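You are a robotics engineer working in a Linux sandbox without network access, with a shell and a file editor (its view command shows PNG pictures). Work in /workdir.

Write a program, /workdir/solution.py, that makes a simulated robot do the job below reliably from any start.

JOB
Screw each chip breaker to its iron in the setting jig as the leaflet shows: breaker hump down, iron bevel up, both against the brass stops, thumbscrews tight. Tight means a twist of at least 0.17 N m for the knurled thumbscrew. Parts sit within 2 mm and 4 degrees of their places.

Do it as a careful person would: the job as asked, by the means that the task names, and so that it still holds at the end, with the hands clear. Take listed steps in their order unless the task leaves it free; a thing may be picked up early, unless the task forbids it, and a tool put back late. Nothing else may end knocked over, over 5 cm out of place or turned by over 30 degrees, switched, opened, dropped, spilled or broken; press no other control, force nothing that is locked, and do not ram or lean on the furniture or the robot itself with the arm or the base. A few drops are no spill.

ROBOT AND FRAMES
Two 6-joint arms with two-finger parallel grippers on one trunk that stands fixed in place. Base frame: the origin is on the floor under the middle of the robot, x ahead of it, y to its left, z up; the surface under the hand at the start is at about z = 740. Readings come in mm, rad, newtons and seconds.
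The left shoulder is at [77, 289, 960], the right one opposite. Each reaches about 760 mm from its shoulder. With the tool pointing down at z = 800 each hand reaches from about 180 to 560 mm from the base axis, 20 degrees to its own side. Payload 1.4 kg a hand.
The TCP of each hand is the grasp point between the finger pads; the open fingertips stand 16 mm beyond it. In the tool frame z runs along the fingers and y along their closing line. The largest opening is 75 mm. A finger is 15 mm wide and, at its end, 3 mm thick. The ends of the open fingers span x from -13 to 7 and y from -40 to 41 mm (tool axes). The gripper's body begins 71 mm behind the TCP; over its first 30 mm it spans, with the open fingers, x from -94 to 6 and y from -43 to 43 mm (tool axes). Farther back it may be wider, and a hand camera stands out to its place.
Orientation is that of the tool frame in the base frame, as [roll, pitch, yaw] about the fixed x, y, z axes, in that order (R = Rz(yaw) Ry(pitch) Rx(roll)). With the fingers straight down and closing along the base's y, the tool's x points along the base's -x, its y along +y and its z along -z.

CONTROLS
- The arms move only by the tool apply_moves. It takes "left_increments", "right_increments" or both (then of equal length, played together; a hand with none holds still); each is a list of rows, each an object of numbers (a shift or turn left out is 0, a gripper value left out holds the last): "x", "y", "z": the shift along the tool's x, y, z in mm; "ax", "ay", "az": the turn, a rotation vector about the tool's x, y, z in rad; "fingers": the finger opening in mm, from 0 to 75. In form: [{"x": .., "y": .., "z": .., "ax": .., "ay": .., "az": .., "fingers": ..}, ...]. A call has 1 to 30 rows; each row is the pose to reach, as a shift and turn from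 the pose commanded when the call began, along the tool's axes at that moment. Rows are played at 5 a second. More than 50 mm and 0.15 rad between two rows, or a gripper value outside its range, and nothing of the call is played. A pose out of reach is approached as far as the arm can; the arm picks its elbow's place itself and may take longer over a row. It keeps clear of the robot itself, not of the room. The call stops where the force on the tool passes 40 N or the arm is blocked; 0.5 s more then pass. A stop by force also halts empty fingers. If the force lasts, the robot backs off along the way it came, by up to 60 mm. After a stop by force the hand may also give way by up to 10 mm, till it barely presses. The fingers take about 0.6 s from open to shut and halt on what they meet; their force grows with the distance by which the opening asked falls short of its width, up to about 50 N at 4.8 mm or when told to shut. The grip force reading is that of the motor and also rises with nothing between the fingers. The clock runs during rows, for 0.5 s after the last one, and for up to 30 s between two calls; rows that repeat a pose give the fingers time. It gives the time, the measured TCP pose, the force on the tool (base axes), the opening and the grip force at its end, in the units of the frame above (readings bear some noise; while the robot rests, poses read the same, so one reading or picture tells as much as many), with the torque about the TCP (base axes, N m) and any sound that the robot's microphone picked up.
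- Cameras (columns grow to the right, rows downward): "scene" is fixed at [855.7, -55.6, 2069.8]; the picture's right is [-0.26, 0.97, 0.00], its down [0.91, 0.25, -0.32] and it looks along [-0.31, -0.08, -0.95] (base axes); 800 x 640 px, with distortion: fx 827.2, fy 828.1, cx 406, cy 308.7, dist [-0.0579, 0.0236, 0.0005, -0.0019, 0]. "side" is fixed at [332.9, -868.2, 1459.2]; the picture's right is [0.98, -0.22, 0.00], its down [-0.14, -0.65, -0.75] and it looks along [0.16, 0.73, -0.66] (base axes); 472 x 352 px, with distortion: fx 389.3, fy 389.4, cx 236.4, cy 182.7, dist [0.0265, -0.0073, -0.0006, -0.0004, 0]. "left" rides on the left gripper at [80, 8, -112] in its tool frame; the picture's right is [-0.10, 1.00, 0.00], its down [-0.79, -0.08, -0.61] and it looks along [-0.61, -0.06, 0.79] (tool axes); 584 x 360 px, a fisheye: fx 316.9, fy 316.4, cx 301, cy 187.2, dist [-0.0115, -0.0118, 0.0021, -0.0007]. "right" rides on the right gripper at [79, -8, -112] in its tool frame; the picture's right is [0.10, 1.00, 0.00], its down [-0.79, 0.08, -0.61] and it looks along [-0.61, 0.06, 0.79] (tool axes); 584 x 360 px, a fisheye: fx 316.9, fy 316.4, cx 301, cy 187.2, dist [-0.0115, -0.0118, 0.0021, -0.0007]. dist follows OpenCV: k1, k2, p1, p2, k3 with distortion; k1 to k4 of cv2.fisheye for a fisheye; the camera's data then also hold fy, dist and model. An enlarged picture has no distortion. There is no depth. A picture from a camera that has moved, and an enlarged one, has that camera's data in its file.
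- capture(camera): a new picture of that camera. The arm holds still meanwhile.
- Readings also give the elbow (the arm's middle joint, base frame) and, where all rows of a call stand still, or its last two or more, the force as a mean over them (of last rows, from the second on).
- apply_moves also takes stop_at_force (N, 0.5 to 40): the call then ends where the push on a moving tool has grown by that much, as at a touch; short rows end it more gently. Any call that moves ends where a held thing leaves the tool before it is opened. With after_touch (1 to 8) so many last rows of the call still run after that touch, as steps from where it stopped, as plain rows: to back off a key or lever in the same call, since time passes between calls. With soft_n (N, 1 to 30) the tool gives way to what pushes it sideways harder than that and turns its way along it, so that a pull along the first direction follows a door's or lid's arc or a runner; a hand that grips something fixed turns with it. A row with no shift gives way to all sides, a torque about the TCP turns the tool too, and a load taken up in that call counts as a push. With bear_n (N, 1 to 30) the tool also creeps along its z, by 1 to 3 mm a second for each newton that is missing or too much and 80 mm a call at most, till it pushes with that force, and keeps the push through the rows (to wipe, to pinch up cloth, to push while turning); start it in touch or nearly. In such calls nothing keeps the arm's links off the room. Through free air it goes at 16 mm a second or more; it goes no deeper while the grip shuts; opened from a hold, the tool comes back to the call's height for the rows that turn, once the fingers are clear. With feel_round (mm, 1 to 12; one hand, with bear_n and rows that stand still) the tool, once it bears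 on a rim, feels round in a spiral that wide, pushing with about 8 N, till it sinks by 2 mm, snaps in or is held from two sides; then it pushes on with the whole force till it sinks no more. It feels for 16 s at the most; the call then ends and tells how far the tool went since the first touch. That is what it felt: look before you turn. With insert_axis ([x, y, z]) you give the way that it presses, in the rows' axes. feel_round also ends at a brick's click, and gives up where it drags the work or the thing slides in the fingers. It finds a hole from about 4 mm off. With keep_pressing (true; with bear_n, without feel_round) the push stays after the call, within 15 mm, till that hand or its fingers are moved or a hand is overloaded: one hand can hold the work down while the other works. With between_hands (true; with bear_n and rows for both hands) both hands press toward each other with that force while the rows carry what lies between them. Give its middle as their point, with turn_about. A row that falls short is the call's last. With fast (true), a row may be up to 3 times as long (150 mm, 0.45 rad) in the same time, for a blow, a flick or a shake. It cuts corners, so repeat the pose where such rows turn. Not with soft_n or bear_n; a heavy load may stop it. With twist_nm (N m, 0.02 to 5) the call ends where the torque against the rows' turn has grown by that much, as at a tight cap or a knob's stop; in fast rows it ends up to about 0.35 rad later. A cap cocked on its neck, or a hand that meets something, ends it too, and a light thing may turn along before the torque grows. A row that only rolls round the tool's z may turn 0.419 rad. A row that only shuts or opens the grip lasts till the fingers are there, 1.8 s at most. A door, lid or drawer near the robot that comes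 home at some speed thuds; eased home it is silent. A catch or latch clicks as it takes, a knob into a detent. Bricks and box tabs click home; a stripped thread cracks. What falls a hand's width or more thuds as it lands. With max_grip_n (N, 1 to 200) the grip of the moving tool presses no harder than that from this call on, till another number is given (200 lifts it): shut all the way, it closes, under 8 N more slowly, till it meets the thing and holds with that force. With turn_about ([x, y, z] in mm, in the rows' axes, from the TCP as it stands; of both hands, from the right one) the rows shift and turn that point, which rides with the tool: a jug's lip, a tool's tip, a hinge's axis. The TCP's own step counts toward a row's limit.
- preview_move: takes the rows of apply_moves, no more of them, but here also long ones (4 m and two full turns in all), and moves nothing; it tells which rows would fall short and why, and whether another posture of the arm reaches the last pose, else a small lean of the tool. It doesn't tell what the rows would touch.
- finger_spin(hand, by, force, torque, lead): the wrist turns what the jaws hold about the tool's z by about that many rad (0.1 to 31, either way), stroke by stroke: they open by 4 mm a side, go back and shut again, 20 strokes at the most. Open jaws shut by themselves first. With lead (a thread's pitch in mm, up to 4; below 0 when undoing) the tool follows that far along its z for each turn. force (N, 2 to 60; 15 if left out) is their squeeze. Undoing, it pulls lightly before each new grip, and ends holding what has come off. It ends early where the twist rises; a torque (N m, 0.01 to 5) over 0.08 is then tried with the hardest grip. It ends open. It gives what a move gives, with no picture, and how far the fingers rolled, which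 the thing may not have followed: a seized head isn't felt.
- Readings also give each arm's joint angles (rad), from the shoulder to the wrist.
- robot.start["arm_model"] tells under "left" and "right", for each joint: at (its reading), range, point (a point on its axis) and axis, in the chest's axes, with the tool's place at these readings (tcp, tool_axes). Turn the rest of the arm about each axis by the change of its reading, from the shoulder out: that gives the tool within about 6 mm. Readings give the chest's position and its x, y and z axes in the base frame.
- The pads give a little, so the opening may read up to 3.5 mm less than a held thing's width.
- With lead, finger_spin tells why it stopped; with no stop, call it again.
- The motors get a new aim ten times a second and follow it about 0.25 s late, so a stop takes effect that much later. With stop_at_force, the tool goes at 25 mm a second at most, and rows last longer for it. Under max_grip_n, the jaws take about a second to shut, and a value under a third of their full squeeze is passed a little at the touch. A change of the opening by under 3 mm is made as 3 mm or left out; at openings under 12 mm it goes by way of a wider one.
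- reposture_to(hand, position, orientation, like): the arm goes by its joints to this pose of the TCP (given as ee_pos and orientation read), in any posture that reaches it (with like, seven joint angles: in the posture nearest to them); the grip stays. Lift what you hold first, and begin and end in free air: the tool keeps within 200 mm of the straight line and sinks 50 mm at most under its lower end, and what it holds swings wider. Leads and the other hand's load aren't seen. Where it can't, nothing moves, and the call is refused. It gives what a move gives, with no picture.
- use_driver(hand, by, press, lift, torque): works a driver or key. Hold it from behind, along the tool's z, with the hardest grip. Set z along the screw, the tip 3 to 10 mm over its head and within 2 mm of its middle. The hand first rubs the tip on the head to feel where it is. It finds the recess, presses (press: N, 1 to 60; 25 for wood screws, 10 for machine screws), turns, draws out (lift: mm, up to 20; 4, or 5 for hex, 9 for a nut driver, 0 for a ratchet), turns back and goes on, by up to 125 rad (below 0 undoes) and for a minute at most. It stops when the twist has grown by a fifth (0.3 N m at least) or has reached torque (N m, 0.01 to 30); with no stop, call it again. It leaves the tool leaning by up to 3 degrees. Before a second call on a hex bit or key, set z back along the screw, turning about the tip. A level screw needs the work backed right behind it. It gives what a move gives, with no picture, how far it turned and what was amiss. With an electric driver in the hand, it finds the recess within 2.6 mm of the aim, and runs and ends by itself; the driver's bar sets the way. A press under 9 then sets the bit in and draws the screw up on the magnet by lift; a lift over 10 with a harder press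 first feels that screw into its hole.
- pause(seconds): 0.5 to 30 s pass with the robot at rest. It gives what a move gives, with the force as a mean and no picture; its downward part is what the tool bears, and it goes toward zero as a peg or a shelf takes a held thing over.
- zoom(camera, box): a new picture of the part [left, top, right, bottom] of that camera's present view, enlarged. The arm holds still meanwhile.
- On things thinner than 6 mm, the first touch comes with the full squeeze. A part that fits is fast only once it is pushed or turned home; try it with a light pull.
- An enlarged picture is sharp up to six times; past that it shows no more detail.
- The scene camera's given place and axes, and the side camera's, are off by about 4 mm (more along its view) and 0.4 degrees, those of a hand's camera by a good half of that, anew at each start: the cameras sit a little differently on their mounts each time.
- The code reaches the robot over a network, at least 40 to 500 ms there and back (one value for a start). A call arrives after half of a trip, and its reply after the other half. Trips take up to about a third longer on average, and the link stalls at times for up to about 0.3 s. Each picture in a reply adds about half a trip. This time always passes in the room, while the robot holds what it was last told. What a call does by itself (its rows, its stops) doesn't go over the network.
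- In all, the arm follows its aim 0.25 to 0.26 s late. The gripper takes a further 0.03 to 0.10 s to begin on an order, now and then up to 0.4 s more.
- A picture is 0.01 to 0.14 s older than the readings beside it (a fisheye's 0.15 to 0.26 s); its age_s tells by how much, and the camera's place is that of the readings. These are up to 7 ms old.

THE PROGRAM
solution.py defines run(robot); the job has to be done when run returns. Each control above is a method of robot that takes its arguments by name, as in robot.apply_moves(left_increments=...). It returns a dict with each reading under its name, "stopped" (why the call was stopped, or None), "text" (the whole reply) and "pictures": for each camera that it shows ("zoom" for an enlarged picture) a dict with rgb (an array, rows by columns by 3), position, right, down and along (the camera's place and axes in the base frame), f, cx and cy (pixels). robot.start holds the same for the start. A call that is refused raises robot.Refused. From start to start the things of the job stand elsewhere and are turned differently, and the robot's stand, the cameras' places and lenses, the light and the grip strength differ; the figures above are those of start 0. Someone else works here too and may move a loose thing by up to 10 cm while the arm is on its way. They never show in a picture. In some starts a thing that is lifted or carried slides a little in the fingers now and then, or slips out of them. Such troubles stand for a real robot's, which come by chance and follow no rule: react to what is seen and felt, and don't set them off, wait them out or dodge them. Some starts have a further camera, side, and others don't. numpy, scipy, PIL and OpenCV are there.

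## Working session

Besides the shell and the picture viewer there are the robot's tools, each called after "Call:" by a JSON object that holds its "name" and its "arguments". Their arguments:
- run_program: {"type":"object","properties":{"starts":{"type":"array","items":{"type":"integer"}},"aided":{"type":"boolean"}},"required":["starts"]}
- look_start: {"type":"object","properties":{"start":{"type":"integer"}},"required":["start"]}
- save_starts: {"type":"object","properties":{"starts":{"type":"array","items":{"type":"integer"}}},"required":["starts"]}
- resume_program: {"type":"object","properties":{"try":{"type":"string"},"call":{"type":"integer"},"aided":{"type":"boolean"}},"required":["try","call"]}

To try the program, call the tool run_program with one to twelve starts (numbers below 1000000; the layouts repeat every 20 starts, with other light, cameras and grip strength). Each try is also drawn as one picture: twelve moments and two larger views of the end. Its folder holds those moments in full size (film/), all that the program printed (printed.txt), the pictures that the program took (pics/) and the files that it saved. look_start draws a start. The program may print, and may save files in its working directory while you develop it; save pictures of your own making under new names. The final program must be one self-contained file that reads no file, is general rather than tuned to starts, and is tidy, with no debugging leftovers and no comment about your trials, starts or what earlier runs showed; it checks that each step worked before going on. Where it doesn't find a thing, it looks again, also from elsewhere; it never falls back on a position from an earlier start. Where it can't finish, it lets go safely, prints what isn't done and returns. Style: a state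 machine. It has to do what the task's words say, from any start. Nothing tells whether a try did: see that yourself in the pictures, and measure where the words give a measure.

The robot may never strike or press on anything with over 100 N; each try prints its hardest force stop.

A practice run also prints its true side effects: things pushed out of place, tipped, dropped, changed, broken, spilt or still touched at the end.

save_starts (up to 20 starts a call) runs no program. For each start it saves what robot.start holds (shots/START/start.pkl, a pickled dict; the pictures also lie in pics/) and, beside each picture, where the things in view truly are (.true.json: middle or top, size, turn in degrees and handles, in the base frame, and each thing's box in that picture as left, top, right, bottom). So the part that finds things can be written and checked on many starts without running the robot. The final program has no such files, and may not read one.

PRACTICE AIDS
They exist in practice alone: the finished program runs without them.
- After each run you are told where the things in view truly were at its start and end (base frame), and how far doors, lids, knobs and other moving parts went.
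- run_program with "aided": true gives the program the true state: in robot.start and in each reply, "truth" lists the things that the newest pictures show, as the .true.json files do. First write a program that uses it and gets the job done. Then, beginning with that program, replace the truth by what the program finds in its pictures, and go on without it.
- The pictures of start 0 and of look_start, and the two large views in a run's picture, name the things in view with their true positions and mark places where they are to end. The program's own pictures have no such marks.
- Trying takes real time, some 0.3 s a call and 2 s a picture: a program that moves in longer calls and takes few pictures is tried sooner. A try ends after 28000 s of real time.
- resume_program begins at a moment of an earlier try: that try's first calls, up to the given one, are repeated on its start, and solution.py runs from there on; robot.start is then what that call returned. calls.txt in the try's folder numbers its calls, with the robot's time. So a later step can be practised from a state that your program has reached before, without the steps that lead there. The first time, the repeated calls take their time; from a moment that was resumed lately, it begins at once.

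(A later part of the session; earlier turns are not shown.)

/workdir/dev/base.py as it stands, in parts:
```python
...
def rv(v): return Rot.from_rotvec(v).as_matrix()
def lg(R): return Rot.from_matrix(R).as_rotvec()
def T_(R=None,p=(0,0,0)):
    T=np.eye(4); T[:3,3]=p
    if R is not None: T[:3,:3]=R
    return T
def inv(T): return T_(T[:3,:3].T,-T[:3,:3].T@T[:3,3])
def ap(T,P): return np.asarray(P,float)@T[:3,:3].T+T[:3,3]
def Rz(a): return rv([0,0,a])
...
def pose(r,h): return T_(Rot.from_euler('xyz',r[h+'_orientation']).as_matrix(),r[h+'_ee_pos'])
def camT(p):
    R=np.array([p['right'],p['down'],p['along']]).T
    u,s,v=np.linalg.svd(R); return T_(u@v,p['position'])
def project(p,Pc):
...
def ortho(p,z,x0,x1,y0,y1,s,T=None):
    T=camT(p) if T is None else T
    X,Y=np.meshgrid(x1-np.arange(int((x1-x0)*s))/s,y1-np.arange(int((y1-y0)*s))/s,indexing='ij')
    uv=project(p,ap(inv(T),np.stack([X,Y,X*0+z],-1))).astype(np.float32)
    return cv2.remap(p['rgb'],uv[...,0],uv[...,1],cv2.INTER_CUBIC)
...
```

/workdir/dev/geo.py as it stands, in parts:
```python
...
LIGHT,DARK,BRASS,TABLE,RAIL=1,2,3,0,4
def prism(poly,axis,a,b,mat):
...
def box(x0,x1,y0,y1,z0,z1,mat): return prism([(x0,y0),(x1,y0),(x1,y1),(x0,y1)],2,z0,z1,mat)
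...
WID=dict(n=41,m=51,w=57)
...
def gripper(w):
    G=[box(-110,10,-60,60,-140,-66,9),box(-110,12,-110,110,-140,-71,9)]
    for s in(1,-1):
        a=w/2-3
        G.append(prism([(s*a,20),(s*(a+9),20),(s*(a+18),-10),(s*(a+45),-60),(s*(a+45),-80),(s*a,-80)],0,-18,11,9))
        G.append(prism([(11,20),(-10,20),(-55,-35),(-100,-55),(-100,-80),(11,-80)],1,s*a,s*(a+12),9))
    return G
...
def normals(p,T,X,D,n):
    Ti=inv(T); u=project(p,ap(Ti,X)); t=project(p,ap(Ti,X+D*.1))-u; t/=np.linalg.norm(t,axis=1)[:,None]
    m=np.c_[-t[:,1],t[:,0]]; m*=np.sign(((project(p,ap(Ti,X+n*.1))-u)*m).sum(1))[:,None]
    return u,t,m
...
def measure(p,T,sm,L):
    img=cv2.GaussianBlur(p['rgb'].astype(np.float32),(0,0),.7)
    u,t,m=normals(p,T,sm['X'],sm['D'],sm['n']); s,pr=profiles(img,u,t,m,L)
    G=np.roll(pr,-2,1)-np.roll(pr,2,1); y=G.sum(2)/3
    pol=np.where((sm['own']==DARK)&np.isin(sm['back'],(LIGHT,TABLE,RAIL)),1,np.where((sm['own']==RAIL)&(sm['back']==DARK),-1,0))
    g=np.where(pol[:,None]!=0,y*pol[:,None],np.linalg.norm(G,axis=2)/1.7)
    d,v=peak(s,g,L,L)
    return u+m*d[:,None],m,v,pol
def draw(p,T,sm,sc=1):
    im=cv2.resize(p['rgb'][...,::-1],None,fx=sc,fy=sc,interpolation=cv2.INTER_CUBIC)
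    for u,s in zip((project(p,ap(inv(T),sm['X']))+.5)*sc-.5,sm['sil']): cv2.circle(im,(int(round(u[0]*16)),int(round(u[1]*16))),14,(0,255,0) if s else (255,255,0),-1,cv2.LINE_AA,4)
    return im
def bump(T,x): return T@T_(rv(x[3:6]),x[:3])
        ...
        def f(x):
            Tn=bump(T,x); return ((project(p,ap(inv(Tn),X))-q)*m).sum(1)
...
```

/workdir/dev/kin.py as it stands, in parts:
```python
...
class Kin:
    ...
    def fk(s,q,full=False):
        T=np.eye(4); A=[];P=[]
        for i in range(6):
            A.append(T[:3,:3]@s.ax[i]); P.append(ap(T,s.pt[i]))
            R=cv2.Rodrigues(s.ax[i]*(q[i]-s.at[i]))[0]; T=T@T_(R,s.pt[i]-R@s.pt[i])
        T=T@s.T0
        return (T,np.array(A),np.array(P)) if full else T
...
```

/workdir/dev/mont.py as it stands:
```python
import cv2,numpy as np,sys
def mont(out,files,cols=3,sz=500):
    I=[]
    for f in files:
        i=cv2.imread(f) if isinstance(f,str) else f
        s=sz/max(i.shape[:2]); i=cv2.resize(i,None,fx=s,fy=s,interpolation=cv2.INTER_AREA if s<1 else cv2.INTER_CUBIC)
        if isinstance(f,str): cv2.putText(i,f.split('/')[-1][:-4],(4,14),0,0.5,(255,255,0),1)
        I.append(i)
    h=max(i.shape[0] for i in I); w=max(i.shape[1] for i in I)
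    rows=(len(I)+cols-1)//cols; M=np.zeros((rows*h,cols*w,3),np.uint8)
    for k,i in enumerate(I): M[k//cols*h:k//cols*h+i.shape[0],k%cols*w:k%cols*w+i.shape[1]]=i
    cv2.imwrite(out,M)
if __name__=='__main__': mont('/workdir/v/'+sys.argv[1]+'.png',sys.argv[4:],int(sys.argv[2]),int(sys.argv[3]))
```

```bash
cd /workdir; ls runs; cat runs/007*/printed.txt | cut -c1-200
```

```text
002_start0
003_start7
004_start0
005_start0
006_start0
007_start1
007_start17
007_start3
left 0 [0.7 0.1 1.4] [0. 0. 0.] [-0.28  0.28 -0.08] [-2.8, 1.8, 0.7] 15.0
left 1 [1.3 1.9 1.6] [0. 0. 0.] [ 0.06 -0.48  0.41] [-2.5, 1.0, 0.9] 48.0
left 2 [-0.7 -0.7  1.8] [0.  0.1 0. ] [-0.15  0.12 -0.  ] [2.4, -1.4, 0.5] 101.0
left 3 [-1.1 -0.  -0.1] [0.  0.1 0. ] [0.02 0.19 0.1 ] [2.4, -1.9, 0.0] 16.0
left 4 [ 2.  -1.   1.9] [0. 0. 0.] [-0.1  -0.18 -0.6 ] [-3.2, 2.3, 1.0] 26.0
left 5 [0.9 1.2 1.1] [ 0.  -0.1  0. ] [ 0.11 -0.44  0.45] [-1.2, 1.0, -0.1] 57.0
left 6 [-0.8 -0.3 -0.7] [0. 0. 0.] [-0.35  0.35 -0.69] [1.4, -0.2, 0.1] 136.0
left 7 [ 1.2 -0.3  1.9] [0. 0. 0.] [-0.01 -0.09  0.39] [-1.4, 0.8, 0.1] 82.0
left 8 [0.3 0.2 1.5] [0. 0. 0.] [ 0.34 -0.11  0.46] [-1.9, 0.9, 0.5] 104.0
left 9 [ 0.3 -1.6  0.5] [-0.1  0.1 -0.1] [-0.35 -0.23 -0.62] [2.2, 0.2, -1.0] 83.0
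left 10 [0.7 0.7 0.8] [0. 0. 0.] [-0.03  0.12  0.35] [0.4, -0.7, 0.3] 78.0
left 11 [ 0.6 -0.   3.2] [0. 0. 0.] [ 0.19 -0.3   0.13] [-4.5, 0.3, -0.4] 24.0
[1, 0, 0] [[0.1, 0.1, -0.3], [0.2, 0.1, -0.3], [0.1, -0.2, 0.0], [0.2, -0.2, 0.0]]
[0, 1, 0] [[-0.3, -0.4, -0.7], [-0.3, 1.0, -1.0], [-0.2, -0.2, 0.1], [-0.2, -0.3, 0.1]]
[0, 0, 1] [[0.2, 0.3, 0.1], [0.1, 0.3, -0.3], [-0.4, -0.1, 0.2], [1.2, -0.3, 1.5]]
[-0.5, -0.5, -0.5] [[-1.3, -0.2, -2.2], [0.0, 1.0, 0.5], [0.9, -1.0, 2.1], [-0.2, -0.1, -0.8]]
right 0 [-1.3  0.4 -0.3] [-0.1  0.  -0.3] [0.23 0.22 0.26] [0.5, 0.4, 0.7] 27.0
right 1 [-0.2  0.2  1. ] [0.  0.  0.1] [ 0.16 -0.11  0.15] [0.5, -0.1, -1.5] 73.0
right 2 [ 1.   0.1 -0.6] [0.  0.1 0. ] [-0.18 -0.13 -0.37] [1.1, 0.1, -1.4] 167.0
right 3 [0.2 1.  0.4] [ 0.  -0.1 -0.1] [0.07 0.19 0.01] [3.4, 0.7, 0.5] 49.0
right 4 [ 0.8 -0.6  0.9] [0.1 0.  0. ] [-0.09  0.07 -0.15] [-3.9, -1.1, 0.5] 40.0
right 5 [ 0.7 -0.3 -0.5] [0. 0. 0.] [ 0.07 -0.23  0.4 ] [2.5, 0.0, -0.3] 69.0
right 6 [-0.2  0.2  2.3] [ 0.   0.  -0.2] [-0.02  0.11  0.11] [-3.2, 0.0, 0.3] 62.0
right 7 [ 0.9 -0.7  1.3] [-0.1  0.1  0. ] [-0.19 -0.47 -0.69] [1.7, 0.3, 0.4] 117.0
right 8 [-1.  -0.5  0.7] [0.1 0.  0.1] [0.22 0.32 0.62] [-0.3, -0.3, -1.3] 154.0
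right 9 [0.2 0.1 1.2] [0.1 0.  0. ] [ 0.21 -0.48 -0.39] [-1.6, -1.8, 1.0] 79.0
right 10 [ 0.4 -1.   1.8] [0. 0. 0.] [-0.23 -0.3   0.28] [-0.5, 0.3, -0.5] 67.0
right 11 [0.5 0.8 1.6] [0. 0. 0.] [ 0.01  0.09 -0.61] [-1.1, -0.9, -0.7] 89.0
[1, 0, 0] [[0.2, -0.1, 0.0], [0.3, -0.1, 0.0], [-0.6, 0.2, -0.5], [0.4, 0.5, 0.4]]
[0, 1, 0] [[0.0, -0.3, 0.0], [-0.1, -0.4, -0.1], [0.0, 0.0, -0.8], [-0.1, 0.6, 0.3]]
[0, 0, 1] [[-0.6, -0.5, -0.9], [0.5, 0.2, 1.6], [0.2, 0.6, 0.0], [-0.8, -0.6, -1.0]]
[-0.5, -0.5, -0.5] [[0.9, -0.2, 0.6], [-0.2, 0.3, 0.7], [0.1, 0.1, 0.0], [0.3, 0.1, -0.2]]
left 0 [-1.   1.3  1.9] [0. 0. 0.] [-0.08 -0.28 -0.26] [-2.5, 0.0, 0.1] 43.0
left 1 [2.2 0.9 3.4] [ 0.   0.  -0.1] [ 0.15 -0.58  0.47] [-5.6, 1.9, 0.2] 18.0
left 2 [-7.   1.3 -4.5] [0.  0.1 0.1] [ 0.49  2.11 -0.27] [3.4, -0.8, -0.9] 67.0
left 3 [0.5 0.1 3.1] [0.1 0.  0. ] [-0.24 -0.24 -0.03] [-5.0, 2.6, -0.8] 29.0
left 4 [-1.3 -0.5 -1. ] [0.1 0.  0.1] [ 0.25  0.43 -0.16] [0.3, -0.8, -0.7] 102.0
left 5 [2.8 2.1 0.9] [0. 0. 0.] [-0.04 -0.21  0.43] [-3.7, 3.6, -0.9] 36.0
left 6 [-0.1 -0.3 -0.4] [0.1 0.  0. ] [ 0.03  0.08 -0.47] [0.0, -0.4, -0.3] 115.0
left 7 [1.1 1.1 0.8] [ 0.1 -0.1  0. ] [ 0.16 -0.13  0.43] [-2.9, 0.7, 1.1] 65.0
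left 8 [ 1.1 -1.2  0.9] [0.1 0.1 0. ] [-0.37 -0.29 -0.45] [-3.6, -0.8, 0.0] 39.0
left 9 [ 1.   0.9 -0.2] [-0.1 -0.1  0. ] [0.03 0.22 0.41] [3.3, -1.2, -0.2] 65.0
left 10 [ 1.7 -0.5  0.9] [0. 0. 0.] [ 0.21 -0.16 -0.39] [2.4, -1.4, -0.5] 21.0
left 11 [ 0.9 -0.   1.4] [-0.4  0.2 -0.4] [ 0.06 -0.03  0.44] [1.1, 0.5, 1.1] 42.0
[1, 0, 0] [[-0.1, -0.3, 0.6], [-0.1, -0.3, 0.6], [-0.1, 0.5, -0.5], [-0.1, 0.5, -0.6]]
[0, 1, 0] [[0.5, -0.4, 0.3], [-1.1, 0.4, -1.2], [1.3, -0.9, 1.8], [-1.8, 0.5, -1.4]]
[0, 0, 1] [[1.2, 0.3, 1.5], [0.6, -0.2, 0.1], [-0.3, -0.4, -0.6], [-1.3, 0.3, -1.5]]
[-0.5, -0.5, -0.5] [[1.0, 0.2, 2.1], [0.2, -0.1, -0.5], [-0.4, -0.7, 0.3], [-0.2, 0.3, -1.1]]
right 0 [ 1.5 -0.8 -0. ] [0. 0. 0.] [-0.25 -0.09 -0.23] [3.1, 0.2, -0.2] 18.0
right 1 [-1.2  2.  -0.7] [0. 0. 0.] [0.14 0.13 0.19] [1.0, 0.5, 0.6] 16.0
right 2 [-0.5 -0.8 -1. ] [0. 0. 0.] [-0.3   0.47 -0.37] [2.6, 0.5, -0.5] 68.0
right 3 [-1.5 -0.4  0.9] [0. 0. 0.] [ 0.26 -0.16  0.46] [0.8, -0.4, -0.7] 92.0
right 4 [0.6 0.7 1.8] [0.  0.  0.1] [-0.27 -0.31 -0.57] [-2.7, -1.5, 0.0] 30.0
right 5 [ 0.2 -0.8 -2.1] [-0.1  0.   0. ] [-0.2   0.29  0.61] [2.7, -0.7, 0.5] 136.0
right 6 [ 1.2 -0.6  2.7] [0.1 0.  0. ] [ 0.11 -0.2  -0.36] [-2.7, -0.3, 0.3] 120.0
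right 7 [1.8 0.8 0.9] [0. 0. 0.] [ 0.05 -0.39  0.31] [0.4, 0.3, 0.0] 36.0
right 8 [ 0.4 -0.1  1.8] [-0.1  0.  -0.1] [0.15 0.15 0.01] [3.1, -0.1, 0.4] 23.0
right 9 [0.9 0.1 1.5] [0.1 0.  0. ] [-0.19  0.15 -0.31] [-2.6, -0.8, 0.0] 102.0
right 10 [2.  0.6 1.6] [0.  0.  0.1] [ 0.34 -0.16  0.34] [-3.5, -1.4, -0.7] 32.0
right 11 [-1.6 -0.6 -0.3] [-0.1  0.   0. ] [-0.28  0.3  -0.12] [2.0, 1.4, -0.6] 74.0
[1, 0, 0] [[-0.5, 0.1, 0.4], [0.9, 0.1, 0.8], [-0.5, -0.3, -1.0], [0.6, 0.2, 0.2]]
[0, 1, 0] [[-0.2, 0.0, -1.7], [0.3, -0.1, 0.0], [0.1, -0.2, 0.4], [0.1, -0.2, 0.2]]
[0, 0, 1] [[0.4, 0.3, 1.5], [-0.7, -0.5, -0.9], [-0.1, 0.1, -1.4], [0.6, 0.6, 0.2]]
[-0.5, -0.5, -0.5] [[-0.2, -0.1, 0.0], [-0.2, -0.2, 0.3], [0.7, 0.4, 1.1], [-0.2, -0.1, -0.6]]
left 0 [-1.1  1.   0. ] [0. 0. 0.] [-0.01 -0.15 -0.33] [-1.7, 1.2, 0.8] 142.0
left 1 [ 0.4 -2.2  1.2] [0.1 0.  0. ] [-0.48  0.01 -0.19] [-2.3, 1.9, -0.1] 28.0
left 2 [1.4 1.5 0.2] [0. 0. 0.] [ 0.44 -0.06  0.87] [1.7, -1.5, -0.7] 123.0
left 3 [ 1.3  0.7 -0.1] [-0.1  0.   0. ] [-0.29  0.01 -0.69] [2.5, -0.2, -0.2] 166.0
left 4 [ 0.8 -0.3  0.2] [0.  0.1 0. ] [ 0.08 -0.07  0.28] [-1.4, -0.8, -0.1] 115.0
left 5 [-0.7 -1.8 -0.3] [-0.1  0.   0. ] [ 0.12  0.17 -0.02] [1.6, -1.7, -0.7] 71.0
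left 6 [ 0.9 -0.1  2. ] [0.1 0.  0.1] [-0.07  0.06  0.2 ] [-0.8, 0.4, -1.3] 175.0
left 7 [-1.3 -0.7  0.9] [0.1 0.  0. ] [-0.02  0.05 -0.2 ] [-1.7, 2.7, 0.0] 51.0
left 8 [ 1.4  1.  -1.5] [0. 0. 0.] [ 0.07 -0.21  0.1 ] [1.9, -0.6, 0.2] 140.0
left 9 [-0.2 -1.4  0.4] [0.1 0.  0. ] [-0.33  0.06  0.01] [-0.5, 1.1, -0.1] 39.0
left 10 [ 3.4 -0.2  0.9] [ 0.  -0.1  0. ] [ 0.08 -0.43  0.26] [-3.7, 1.9, 0.7] 75.0
left 11 [-0.8 -0.9  1.5] [ 0.1 -0.1  0.1] [-0.5   0.16 -0.41] [-0.6, 0.3, -1.7] 44.0
[1, 0, 0] [[0.8, 0.4, 0.5], [0.5, -0.1, 0.3], [-0.4, 0.5, -0.5], [-0.1, -0.6, 0.1]]
[0, 1, 0] [[-0.7, -0.5, -1.1], [0.2, 0.6, -0.9], [0.4, -0.2, 0.0], [0.0, -0.3, 0.3]]
[0, 0, 1] [[-0.5, 0.9, 0.1], [1.1, -0.7, 0.9], [-1.2, -0.3, -0.6], [0.0, 0.0, 0.1]]
[-0.5, -0.5, -0.5] [[0.5, 0.5, 0.6], [0.5, 0.3, 0.4], [-0.1, 0.3, 0.1], [-0.4, -0.5, -0.9]]
right 0 [-0.2 -0.4  0.3] [0. 0. 0.] [ 0.09 -0.06 -0.06] [1.3, -0.6, -0.4] 151.0
right 1 [ 0.6 -0.3  2. ] [ 0.   0.  -0.1] [ 0.38 -0.03 -0.02] [0.5, -0.5, -0.2] 36.0
right 2 [-0.1 -0.9 -1.7] [0. 0. 0.] [-0.16  0.19 -0.02] [2.2, 2.8, -0.1] 26.0
right 3 [-0.1  3.1 -0.4] [0.1 0.  0. ] [-0.21  0.1   0.08] [0.7, -0.4, -0.6] 159.0
right 4 [-0.8 -0.4  1.7] [ 0.   0.  -0.1] [0.37 0.09 0.08] [2.4, -0.4, -0.6] 115.0
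right 5 [-0.8 -0.7  0.7] [0. 0. 0.] [-0.43  0.02 -0.39] [-1.4, 0.2, 0.1] 141.0
right 6 [-2.9 -0.1  4. ] [0.1 0.  0.1] [ 0.41 -0.04  0.32] [-1.3, -2.6, 0.4] 54.0
right 7 [ 1.9  1.8 -1.4] [0. 0. 0.] [-0.35 -0.06  0.3 ] [1.9, 1.4, -0.8] 34.0
right 8 [-1.   1.1  2.2] [-0.1  0.  -0.1] [ 0.2   0.18 -0.51] [1.7, 0.4, 0.4] 59.0
right 9 [ 0.8 -1.4  1.1] [0.  0.1 0.1] [ 0.14 -0.03  0.03] [-2.3, -1.5, -0.1] 100.0
right 10 [-0.6 -0.2  0. ] [-0.1 -0.1 -0.1] [-0.11  0.27 -0.03] [0.2, 0.2, 0.7] 38.0
right 11 [1.5 0.5 3. ] [0. 0. 0.] [-0.21 -0.25 -0.08] [-0.8, 0.3, 0.6] 133.0
[1, 0, 0] [[-0.9, 0.0, 0.0], [-0.1, 0.3, -0.1], [-0.1, 0.4, 0.0], [0.1, -0.1, 0.0]]
[0, 1, 0] [[0.8, -0.5, -0.1], [0.5, 0.2, 0.0], [-1.2, 0.0, -1.4], [0.7, 0.5, 0.6]]
[0, 0, 1] [[0.0, 0.4, -0.7], [-0.7, -0.5, 0.0], [0.1, -1.0, 0.1], [0.3, 0.1, 0.4]]
[-0.5, -0.5, -0.5] [[0.6, 0.7, -0.2], [0.3, 0.4, 0.1], [-0.5, -1.0, 0.9], [-0.2, -0.6, 0.1]]
```

```bash
cd /workdir/dev; cat > geo2.py <<'E'
from base import *
from geo import prism,box,WID,normals,profiles,peak,bump,LIGHT,DARK,BRASS,TABLE,RAIL
class Shape:
    def __init__(s,solids,step=2.):
        s.planes=np.tile([0,0,0,1.],(len(solids),max(len(o['N']) for o in solids),1)); s.mat=np.array([o['mat'] for o in solids]+[TABLE])
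        s.V=np.zeros((len(solids),max(len(o['V']) for o in solids),3)); rows=[]
        for k,o in enumerate(solids):
            s.planes[k,:len(o['N'])]=o['N']; s.V[k,:len(o['V'])]=o['V']
            for i,j,a,b in o['E']:
                L=np.linalg.norm(o['V'][j]-o['V'][i]); n=max(1,int((L-1.5)/step))
                rows+=[(k,i,j,a,b,(.75+t*(L-1.5))/L) for t in (np.arange(n)+.5)/n]
        r=np.array(rows); s.k,s.i,s.j,fa,fb=r[:,:5].astype(int).T; s.a=r[:,5]
        A,B=s.V[s.k,s.i],s.V[s.k,s.j]; s.X=A+(B-A)*s.a[:,None]; s.D=(B-A)/np.linalg.norm(B-A,axis=1)[:,None]
        s.na,s.nb=s.planes[s.k,fa,:3],s.planes[s.k,fb,:3]
    def hit(s,o,D):
        n=s.planes.transpose(1,0,2); lo=np.zeros((len(D),len(s.planes)),np.float32); hi=lo+np.inf; D=D.astype(np.float32)
        for q in n:
            den=D@q[:,:3].T.astype(np.float32)+1e-9; u=(q[:,3]-q[:,:3]@o).astype(np.float32)/den
            lo=np.where(den<0,np.maximum(lo,u),lo); hi=np.where(den>0,np.minimum(hi,u),hi)
        lo[lo>=hi]=np.inf; k=lo.argmin(1); t=lo[np.arange(len(D)),k]
        return t,np.where(np.isfinite(t),k,-1)
def samples(S,occ,p,T,crease=False):
    o=T[:3,3]; v=o-S.X; fa=(S.na*v).sum(1)>0; fb=(S.nb*v).sum(1)>0; Pc=ap(inv(T),S.X); uv=project(p,Pc); H,W=p['rgb'].shape[:2]
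    ok=((fa|fb) if crease else (fa!=fb))&(Pc[:,2]>10)&(uv[:,0]>6)&(uv[:,0]<W-6)&(uv[:,1]>6)&(uv[:,1]<H-6)
    i=np.flatnonzero(ok); X=S.X[i]; D=S.D[i]; v=v[i]; d=np.linalg.norm(v,axis=1)
    n=np.cross(D,v); n/=np.linalg.norm(n,axis=1)[:,None]; n*=np.sign((n*(S.na+S.nb)[i]).sum(1))[:,None]
    sc=(d/p['f']*3)[:,None]*n
    t,k0=S.hit(o,n*.05-v); _,k1=S.hit(o,sc-v); _,k2=S.hit(o,-sc-v)
    ok=(t>1-.6/d)&(k2==S.k[i])&(S.mat[k0]==S.mat[k1])
    for O,M in occ:
        Mi=inv(M); ok&=O.hit(ap(Mi,o),(sc-v)@Mi[:3,:3].T)[1]<0
    i=i[ok]
    return dict(k=S.k[i],i=S.i[i],j=S.j[i],a=S.a[i],X=S.X[i],D=S.D[i],n=n[ok],own=S.mat[S.k[i]],back=S.mat[k1[ok]],sil=(fa!=fb)[i])
from geo import gripper,measure,draw
GR=Shape(gripper(75),50)
def polar(sm): return np.where((sm['own']==DARK)&np.isin(sm['back'],(LIGHT,TABLE,RAIL)),1,np.where((sm['own']==RAIL)&(sm['back']==DARK),-1,0))
def gn(f,n,scale,L,it=4):
    x=np.zeros(n)
    for _ in range(it):
        r=f(x); J=np.array([(f(x+np.eye(n)[i]*scale[i]*1e-3)-r)/1e-3 for i in range(n)]).T; w=1/(1+(r/L)**2)
        x=x-scale*np.linalg.solve(J.T@(J*w[:,None])+np.eye(n)*L*L*4,J.T@(w*r))
    return x,f(x)
def refine(S,occ,p,T,Ls=(8,5,3,2)):
    for L in Ls:
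        sm=samples(S,occ(T),p,T); q,m,v,pol=measure(p,T,sm,L); ok=(pol!=0)&(v>5)
        X=sm['X'][ok]; q=q[ok]; m=m[ok]
        x,r=gn(lambda x:((project(p,ap(inv(bump(T,x)),X))-q)*m).sum(1),6,np.array([10,10,10,.05,.05,.05]),L/4); T=bump(T,x)
    return T,int((np.abs(r)<.7).sum()),int((pol!=0).sum()),round(float(np.median(np.abs(r))),2)
def coarse(S,occ,p,T,ang=.2,top=4):
    sm=samples(S,occ,p,T); pol=polar(sm); ok=np.flatnonzero(pol); ok=ok[np.linspace(0,len(ok)-1,220).astype(int)]; X,D,n=sm['X'][ok],sm['D'][ok],sm['n'][ok]
    u,t,m=normals(p,T,X,D,n); m=m*pol[ok,None]; st=3/317
    g=np.log(cv2.GaussianBlur(p['rgb'].astype(np.float32).sum(2),(0,0),st*p['f']*.7)+20); gx=cv2.Sobel(g,-1,1,0); gy=cv2.Sobel(g,-1,0,1)
    a=np.arange(-ang,ang+1e-6,st); Pc=ap(inv(T),X); res=[]; c=np.array([0,-.2,1.])
    A=np.stack(np.meshgrid(a,a,[0]),-1).reshape(-1,3); Rs=Rot.from_rotvec(A).as_matrix()
    for roll in np.radians([-5,-2.5,0,2.5,5]):
      for dz in(-12,0,12):
        M=T_(rv(c*roll),c*dz)
        uv=project(p,ap(M,Pc)@Rs.transpose(0,2,1)).astype(np.float32)
        sc=cv2.remap(gx,uv[...,0],uv[...,1],cv2.INTER_LINEAR)*m[:,0]+cv2.remap(gy,uv[...,0],uv[...,1],cv2.INTER_LINEAR)*m[:,1]
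        sc=np.clip(sc,-.5,.5).mean(1); k=sc.argmax(); res.append((sc[k],T@inv(T_(Rs[k])@M)))
    res.sort(key=lambda x:-x[0]); return res[:top]
def station(p):
    S=[box(p['px0'],p['px1'],p['py0'],p['py1'],0,p['pz'],LIGHT)]; z=p['pz']
    for k,y in(('n',p['yn']),('m',0),('w',p['yw'])):
        h=WID[k]/2
        for x,po in((p['b1'],p['po']),(p['b2'],p['po2'])):
            S.append(box(x-p['bw']/2,x+p['bw']/2,y-h,y+h,z,p['bz'],DARK))
            for s in(1,-1):
                a=h+p['gap']; b=a+p['pt']
                S.append(prism([(y+s*a,z),(y+s*b,z),(y+s*b,p['ph']),(y+s*(a+p['pc']),p['ph']),(y+s*a,p['ph']-p['pch'])],0,x+po-p['pw']/2,x+po+p['pw']/2,DARK))
        S.append(box(p['kx0'],p['kx1'],y-p['k'+k],y+p['k'+k],z,p['kz'],DARK))
        t=p['t'+k]; o=dict(n=-.5,m=0,w=.5)[k]
        S.append(prism([(t,z),(t-p['tl'],z),(t-p['tl'],p['th']),(t-p['tc'],p['th']),(t,p['th']-p['tch'])],1,y-p['ty'],y+p['ty'],DARK))
        S.append(box(0,p['sx1'],y-h,y+h,z,p['s1z'],BRASS))
        S.append(prism([(p['sx0']+o,p['s1z']),(p['sx1'],p['s1z']),(p['sx1'],p['sz']),(p['sx0']+p['sc']+o,p['sz']),(p['sx0']+o,p['s2z'])],1,y-h,y+h,BRASS))
    S.append(box(p['hx0'],p['hx1'],p['hy0'],p['hy1'],0,p['hz'],DARK))
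    for c,a,b,r in((p['ry'],p['rb0'],p['rb1'],(p['r1'],p['r2'])),(p['iy'],p['ib0'],p['ib1'],(p['i1'],p['i2']))):
        S.append(box(p['rx0'],p['rx1'],c+a,c+b,0,p['rz'],DARK))
        for y in r: S.append(box(p['rrx0'],p['rrx1'],c+y-p['rw']/2,c+y+p['rw']/2,p['rz'],p['rt'],RAIL))
    return S
def truth_occ(truth,J):
    o=[]
    for t in truth:
        c=np.array(t['centre'])-J; l,w,_=t['size']
        if 'iron' in t['name'] or t['name'].endswith('breaker'):
            R=Rz(np.radians(t['yaw']))[:2,:2]; o.append(prism(np.array([(-l/2-1,-w/2-1),(l/2+1,-w/2-1),(l/2+1,w/2+1),(-l/2-1,w/2+1)])@R.T+c[:2],2,15,19,8))
        elif 'thumb' in t['name']: o.append(box(c[0]-14,c[0]+14,c[1]-14,c[1]+14,0,c[2]+12,8))
    return Shape(o,50)
E
cat > ba2.py <<'E'
from geo2 import *
from mont import mont
import json
P,_,_=pickle.load(open('ba2.pkl','rb')); P.update(po=6,po2=4,pw=11.8,ib0=-51,ib1=70,iy=-271,rw=8,rz=6,s2z=28,sx0=1.5,sc=2.7,sz=33,s1z=25.4,hz=15,pz=11)
S=Shape(station(P)); views=[]; poses={}; out=[]
for s in(1,3,17):
    J,L=pickle.load(open(f'/workdir/runs/007_start{s}/log.pkl','rb')); W=T_(None,J); PO=truth_occ(json.load(open(f'/workdir/shots/{s}/pics/000_scene.true.json'))['things'],J)
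    for e in L:
        n=e['name']; p=e['pic']; T=inv(W)@camT(p)
        if n=='S':
            key=(s,'s'); occ=lambda T:[(PO,np.eye(4))]
            best=max((refine(S,occ,p,T_(None,[dx,dy,0])@T,(5,3,2)) for dx in(-8,0,8) for dy in(-8,0,8)),key=lambda r:r[1]); poses[key]=best[0]; print(s,best[1:]); continue
        if n[0]=='s': views.append((n,(s,'s'),p,None,PO)); continue
        key=(s,n.replace('z','')); tool=inv(W)@pose(e['r'],e['cam']); g=inv(T)@tool
        occ=lambda T:[(PO,np.eye(4)),(GR,T@g)]
        if 'z' not in n:
            best=max((refine(S,occ,p,Tc,(7,4,3,2)) for sc,Tc in coarse(S,occ(T),p,T,top=3)),key=lambda r:r[1]); t=best[0]@g
            out.append(f"{n}:{best[1]}/{best[2]}"); 
            if best[1]<.55*best[2] or best[1]<150: out[-1]+='*'; continue
            poses[key]=best[0]
        if key in poses: views.append((n,key,p,g,PO,e['r'],e['cam'],J))
    print(' '.join(out)); out=[]
pickle.dump((P,poses,views),open('reg.pkl','wb'))
E
time python3 ba2.py
```

```text
1 (1569, 1709, 0.16)
l0:149/333* l1:665/888 l2:720/923 l3:623/846 l4:291/387 l5:715/1078 l6:340/385 l7:129/245* l8:463/629 l9:225/295 l10:596/951 l11:635/866 r0:806/976 r1:704/900 r2:806/996 r3:958/1067 r4:684/798 r5:700/872 r6:101/145* r7:112/254* r8:602/858 r9:625/941 r10:488/605 r11:930/1100
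3 (1521, 1765, 0.22)
l0:696/929 l1:715/864 l2:660/917 l3:693/859 l4:710/885 l5:317/414 l6:725/1031 l7:686/819 l8:318/374 l9:141/296* l10:564/699 l11:619/757 r0:403/617 r1:287/437 r2:558/716 r3:412/607 r4:141/214* r5:510/705 r6:209/340 r7:442/626 r8:781/1033 r9:261/435 r10:713/999 r11:784/1034
17 (1530, 1718, 0.19)
l0:154/320* l1:732/925 l2:654/837 l3:758/1000 l4:318/357 l5:503/725 l6:136/279* l7:410/567 l8:255/300 l9:644/888 l10:153/319* l11:400/481 r0:685/890 r1:101/146* r2:134/311* r3:578/812 r4:888/1073 r5:551/880 r6:422/671 r7:395/583 r8:430/602 r9:604/800 r10:783/1013 r11:570/840
real	0m33.038s
user	0m27.508s
sys	0m7.997s
```

```bash
cd /workdir/dev; cat > ba3.py <<'E'
from geo2 import *
from mont import mont
P,poses,views=pickle.load(open('reg.pkl','rb'))
P2,OP,OV=pickle.load(open('ba2.pkl','rb'))
import json
PO0=truth_occ(json.load(open(f'/workdir/shots/0/pics/000_scene.true.json'))['things'],np.array([623,-130,740]))
for v in OV:
    if v[1] in('b0','b2') or v[0] in('rz2','rz3','rz4','rz5','s0','s1','s2','s3','s4'):
        poses[0,v[1]]=OP[v[1]]; views.append((v[0],(0,v[1]),v[2],v[3],PO0))
keys=list(poses); names=list(P); NP=len(names)
def occ(v,T): return [(v[4],np.eye(4))]+([] if v[3] is None else [(GR,T@v[3])])
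def VV(Pv):
    S=station(dict(zip(names,Pv))); V=np.zeros((len(S),10,3))
    for k,s in enumerate(S): V[k,:len(s['V'])]=s['V']
    return V
for it,Lr in enumerate((2.5,2,1.5,1.5,1,1,.7,.7)):
    S=Shape(station(P),2.); D=[]
    for v in views:
        T=poses[v[1]]; p=v[2]; full='dist' in p; sm=samples(S,occ(v,T),p,T,it>1 and not full)
        if len(sm['X'])<20: continue
        pm=p['f']/np.linalg.norm(sm['X']-T[:3,3],axis=1)
        q,m,val,pol=measure(p,T,sm,max(2,round(Lr*np.median(pm)))); ok=(val>3)&((pol!=0)|(not full and it>0))
        D.append((v,{k:a[ok] for k,a in sm.items()},q[ok],m[ok],pm[ok]))
    for inner in range(3):
        Pv=np.array([P[k] for k in names],float); V0=VV(Pv); dV=np.array([(VV(Pv+np.eye(NP)[i]*.01)-V0)/.01 for i in range(NP)])
        N=NP+6*len(keys); H=np.zeros((N,N)); b=np.zeros(N); allr=[]
        for v,sm,q,m,pm in D:
            a=sm['a'][:,None]; X=V0[sm['k'],sm['i']]*(1-a)+V0[sm['k'],sm['j']]*a; dX=dV[:,sm['k'],sm['i']]*(1-a)+dV[:,sm['k'],sm['j']]*a; T=poses[v[1]]
            f=lambda X,T:((project(v[2],ap(inv(T),X))-q)*m).sum(1)
            r=f(X,T); G=np.array([(f(X+np.eye(3)[i]*.01,T)-r)/.01 for i in range(3)]).T
            st=[.01]*3+[1e-5]*3; J=np.c_[(dX*G).sum(2).T,np.array([(f(X,bump(T,np.eye(6)[i]*st[i]))-r)/st[i] for i in range(6)]).T]
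            sg=np.hypot(.3,pm*Lr/8); w=1/(1+(r/sg)**2)/sg**2; ix=np.r_[:NP,NP+6*keys.index(v[1])+np.arange(6)]
            H[np.ix_(ix,ix)]+=J.T@(J*w[:,None]); b[ix]+=J.T@(w*r); allr.append(r/pm)
        lam=np.r_[np.full(NP,.5),np.tile([.05]*3+[500]*3,len(keys))]; lam[names.index('rt')]=1e7
        dx=-np.linalg.solve(H+np.diag(lam),b); P=dict(zip(names,Pv+dx[:NP]))
        for i,k in enumerate(keys): poses[k]=bump(poses[k],dx[NP+6*i:][:6])
    print(it,np.median(np.abs(np.concatenate(allr))).round(3),end='; ')
print({k:round(float(v),2) for k,v in P.items()})
pickle.dump((P,poses,views),open('ba3.pkl','wb'))
E
time python3 ba3.py
cat > em.py <<'E'
from geo2 import *
from kin import Kin
P,poses,views=pickle.load(open('ba3.pkl','rb'))
np.set_printoptions(linewidth=200,suppress=True,precision=1)
for s in(1,3,17):
  st=pickle.load(open(f'/workdir/shots/{s}/start.pkl','rb'))
  for h in('left','right'):
    K=Kin(st,h); A=[];y=[]
    for v in views:
        if v[1][0]!=s or v[0][0]!=h[0] or 'z' in v[0]: continue
        t=T_(None,v[7])@poses[v[1]]@v[3]; rd=pose(v[5],h); q=np.array(v[5][h+'_joint angles'])[[0,1,3,4,5,6]]
        T,ax,pt=K.fk(q,True); Jg=np.r_[np.cross(ax,T[:3,3]-pt).T,ax.T*200]
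        e=np.r_[t[:3,3]-rd[:3,3],lg(t[:3,:3]@rd[:3,:3].T)*200]
        com=ap(T,[-44,0,-100]); tau=np.array([np.cross(com-pt[i],[0,0,-1])@ax[i] for i in range(6)])/300
        A.append(np.c_[Jg,Jg[:,1:5]*tau[1:5],np.r_[np.eye(3),np.zeros((3,3))],np.r_[T[:3,:3],np.zeros((3,3))],np.r_[np.zeros((3,3)),T[:3,:3]*200]]); y.append(e)
    A=np.concatenate(A); y=np.concatenate(y); sg=np.r_[[.05]*6,[.02]*4,[20]*3,[3]*3,[.005]*3]
    x=np.linalg.solve(A.T@A+np.diag(1/sg**2),A.T@y); r=(y-A@x).reshape(-1,6)
    print(s,h,len(r),'q',np.degrees(x[:6]),'c',np.degrees(x[6:10]),'base',x[10:13],'tool',x[13:16],np.degrees(x[16:]),'| raw',y.reshape(-1,6).mean(0),'res',r.std(0))
E
python3 em.py
```

```text
0 0.175; 1 0.178; 2 0.177; 3 0.174; 4 0.167; 5 0.166; 6 0.162; 7 0.159; {'pz': 11.95, 'px0': -220.97, 'px1': 19.01, 'py0': -140.33, 'py1': 130.13, 'yn': 80.51, 'yw': -88.55, 'b1': -26.32, 'b2': -98.8, 'bw': 7.86, 'bz': 23.65, 'pw': 11.8, 'pt': 7.42, 'gap': 0.7, 'ph': 34.27, 'pc': 2.92, 'pch': 6.82, 'kx0': -136.97, 'kx1': -119.68, 'kz': 26.26, 'kn': 12.49, 'km': 17.54, 'kw': 20.56, 'tn': -160.63, 'tm': -172.37, 'tw': -182.11, 'tl': 9.86, 'th': 34.38, 'tc': 2.92, 'tch': 3.83, 'ty': 11.99, 'sx1': 12.55, 'sz': 34.52, 'sx0': -0.2, 'hx0': -287.96, 'hx1': -255.9, 'hy0': -80.48, 'hy1': 70.34, 'hz': 13.83, 'ry': 239.09, 'rb0': -44.73, 'rb1': 44.55, 'r1': 32.57, 'r2': -32.81, 'rw': 7.56, 'rx0': -251.79, 'rx1': 19.25, 'rz': 6.2, 'rt': 16.0, 'rrx0': -251.44, 'rrx1': 19.41, 'iy': -272.46, 'ib0': -50.69, 'ib1': 68.39, 'i1': 56.22, 'i2': -44.27, 'po': 6.0, 's1z': 26.88, 'sc': 4.04, 'po2': 3.97, 's2z': 22.44}
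1 left 10 q [ 0.2 -0.8  0.6 -2.1  0.5  2.2] c [0.4 0.5 0.2 0.5] base [-6.7  1.8  5.4] tool [ 1.7  1.9 -1.9] [-0.1  0.  -0. ] | raw [-4.4  1.4  3.6 -0.4 -3.2  7.4] res [0.6 1.  0.8 0.4 0.4 0.4]
1 right 10 q [ 0.1 -0.9  0.9 -2.3  0.4  1.8] c [0.3 0.4 0.3 0.2] base [-6.9 -1.5  3.6] tool [ 2.9  1.  -3.4] [0.  0.1 0. ] | raw [-5.3 -0.5  5.1  0.9 -5.1 -5.9] res [0.2 0.6 0.5 0.5 0.2 0.4]
3 left 11 q [-0.5 -0.5 -0.1  0.8 -0.2 -1.1] c [0.5 0.5 0.3 0.3] base [ 0.8 -0.8  1.7] tool [ 1.   1.  -2.6] [ 0.1 -0.3  0. ] | raw [-2.4  5.6  1.4  2.8  2.5 -2. ] res [0.7 0.4 0.5 0.3 0.3 0.6]
3 right 11 q [-0.1 -0.5 -0.1 -1.4  0.1  0.4] c [ 0.6  0.2  0.6 -1. ] base [-7.8 -0.8  1.4] tool [ 2.1  0.9 -1.8] [ 0.  -0.1 -0. ] | raw [-4.6  0.8  1.1  1.2 -4.3 -1.8] res [0.5 0.8 1.  2.5 0.5 0.5]
17 left 9 q [-1.  -1.3 -0.1  4.5 -2.3  0.3] c [ 0.5  0.5  0.4 -0.3] base [14.6  2.3 -4.1] tool [-1.2  1.6  2.4] [-0.  -0.4 -0. ] | raw [-1.8  9.6 -3.6 -3.2 15.9  3.3] res [0.3 1.1 0.4 0.2 0.4 0.6]
17 right 10 q [-0.1  0.2  0.  -0.  -1.2  2.8] c [0.1 0.7 0.1 0.1] base [-0.2 -7.4  5.8] tool [ 3.6  1.3 -3. ] [ 0.  -0.2  0. ] | raw [-7.9 -6.5  2.8  4.7  5.2 -9. ] res [0.2 0.8 0.6 0.4 0.3 0.5]
real	0m25.358s
user	0m33.874s
sys	0m0.511s
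```

```bash
cd /workdir/dev; python3 - <<'E'
s=open('ba3.py').read()
s=s.replace("lam[names.index('rt')]=1e7","lam[[names.index(k) for k in('rt','yn','yw')]]=1e9")
s=s.replace("keys=list(poses)","P.update(yn=80,yw=-88,sx0=1.5,s2z=27,s1z=26.3,sz=34,sc=3,sx1=13,pz=12,bz=23.9,kz=26.6,ph=34.1,th=34.5)\nkeys=list(poses)")
s=s.replace("(p['sx0']+o,p['s2z'])","")
s=s.replace("(2.5,2,1.5,1.5,1,1,.7,.7)","(2.5,2,1.5,1.5,1,1,.7,.7,.5,.5)")
open('ba3.py','w').write(s)
s=open('geo2.py').read()
s=s.replace(",(p['sx0']+o,p['s2z'])]","]")
open('geo2.py','w').write(s)
s=open('em.py').read()
s=s.replace("T_(None,v[7])","T_(None,v[7]+[2.3,0,0])")
open('em.py','w').write(s)
E
python3 ba3.py; python3 em.py; cat > t2.py <<'E'
from geo2 import *
from mont import mont
P,poses,views=pickle.load(open('ba3.pkl','rb')); S=Shape(station(P),1.5)
def occ(v,T): return [(v[4],np.eye(4))]+([] if v[3] is None else [(GR,T@v[3])])
ims=[draw(v[2],poses[v[1]],samples(S,occ(v,poses[v[1]]),v[2],poses[v[1]],True)) for v in views if (v[1][0],v[0]) in((0,'b0'),(0,'b3'),(1,'s1'))]
mont('/workdir/v/a.png',ims,3,584)
# screws
ims=[]
for s in (1,3,17):
    J,L=pickle.load(open(f'/workdir/runs/007_start{s}/log.pkl','rb'))
    e=[e for e in L if e['name']=='s3'][0]; ims.append(ortho(e['pic'],750,J[0]-330,J[0]-200,J[1]-170,J[1]+190,4,T_(None,J)@poses[s,'s'])[...,::-1])
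cv2.imwrite('/workdir/v/b.png',np.vstack(ims)[::1])
E
python3 t2.py
```

```text
0 0.175; 1 0.174; 2 0.179; 3 0.176; 4 0.168; 5 0.165; 6 0.162; 7 0.161; 8 0.159; 9 0.158; {'pz': 11.88, 'px0': -219.57, 'px1': 22.16, 'py0': -139.48, 'py1': 129.34, 'yn': 80.0, 'yw': -88.0, 'b1': -26.15, 'b2': -98.17, 'bw': 7.82, 'bz': 23.47, 'pw': 11.74, 'pt': 7.38, 'gap': 0.54, 'ph': 34.04, 'pc': 2.91, 'pch': 6.76, 'kx0': -136.12, 'kx1': -118.92, 'kz': 26.1, 'kn': 12.41, 'km': 17.43, 'kw': 20.43, 'tn': -159.62, 'tm': -171.29, 'tw': -180.93, 'tl': 9.79, 'th': 34.17, 'tc': 2.89, 'tch': 3.79, 'ty': 11.92, 'sx1': 12.52, 'sz': 34.14, 'sx0': 0.03, 'hx0': -286.17, 'hx1': -254.31, 'hy0': -79.98, 'hy1': 69.89, 'hz': 13.75, 'ry': 237.85, 'rb0': -44.72, 'rb1': 43.9, 'r1': 32.07, 'r2': -32.89, 'rw': 7.53, 'rx0': -250.18, 'rx1': 18.31, 'rz': 6.51, 'rt': 16.0, 'rrx0': -249.86, 'rrx1': 19.24, 'iy': -271.12, 'ib0': -50.02, 'ib1': 68.36, 'i1': 56.26, 'i2': -43.6, 'po': 5.95, 's1z': 26.54, 'sc': 4.6, 'po2': 3.94, 's2z': 27.0}
1 left 10 q [ 0.2 -1.7  0.6 -1.5  0.5  2.3] c [0.7 0.4 0.2 0.5] base [-2.1  0.3  0.6] tool [ 1.1  2.  -1.7] [-0.1 -0.  -0. ] | raw [-0.8 -0.   2.3 -0.3 -3.1  7.4] res [0.6 1.  0.7 0.5 0.4 0.4]
1 right 10 q [ 0.1 -1.4  0.8 -2.   0.4  1.8] c [0.4 0.5 0.3 0.1] base [-3.  -0.8  1.4] tool [ 2.3  1.1 -2.4] [0. 0. 0.] | raw [-1.7  0.2  3.9  0.9 -5.1 -5.9] res [0.3 0.6 0.5 0.5 0.2 0.4]
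3 left 11 q [-0.6 -0.7 -0.5  1.2 -0.2 -1.1] c [0.6 0.6 0.2 0.3] base [ 3.5 -1.8 -1.7] tool [ 0.3  0.8 -2.9] [ 0.1 -0.3  0. ] | raw [ 1.1  4.9  0.2  2.8  2.6 -2. ] res [0.6 0.4 0.4 0.3 0.3 0.6]
3 right 11 q [ 0.  -1.3  0.2 -1.2  0.1  0.5] c [ 0.8  0.4  0.5 -1. ] base [-2.7 -0.1 -1.7] tool [ 1.4  1.  -2.3] [ 0.  -0.1 -0. ] | raw [-1.1  1.3 -0.1  1.2 -4.1 -1.7] res [0.5 0.8 1.  2.4 0.6 0.5]
17 left 9 q [-0.9 -2.2  0.3  4.9 -2.3  0.3] c [ 0.7  0.4  0.4 -0.3] base [19.7  0.9 -8.8] tool [-1.7  1.6  2.5] [-0.  -0.4 -0. ] | raw [ 1.9  8.1 -4.7 -3.2 16.   3.3] res [0.4 1.2 0.4 0.2 0.5 0.6]
17 right 10 q [-0.1 -0.5 -0.1  0.3 -1.2  2.8] c [0.3 0.8 0.1 0.1] base [ 3.9 -6.   2. ] tool [ 2.7  1.5 -3. ] [ 0.  -0.2  0. ] | raw [-4.2 -5.   1.6  4.7  5.2 -9. ] res [0.2 0.8 0.6 0.4 0.2 0.5]
```

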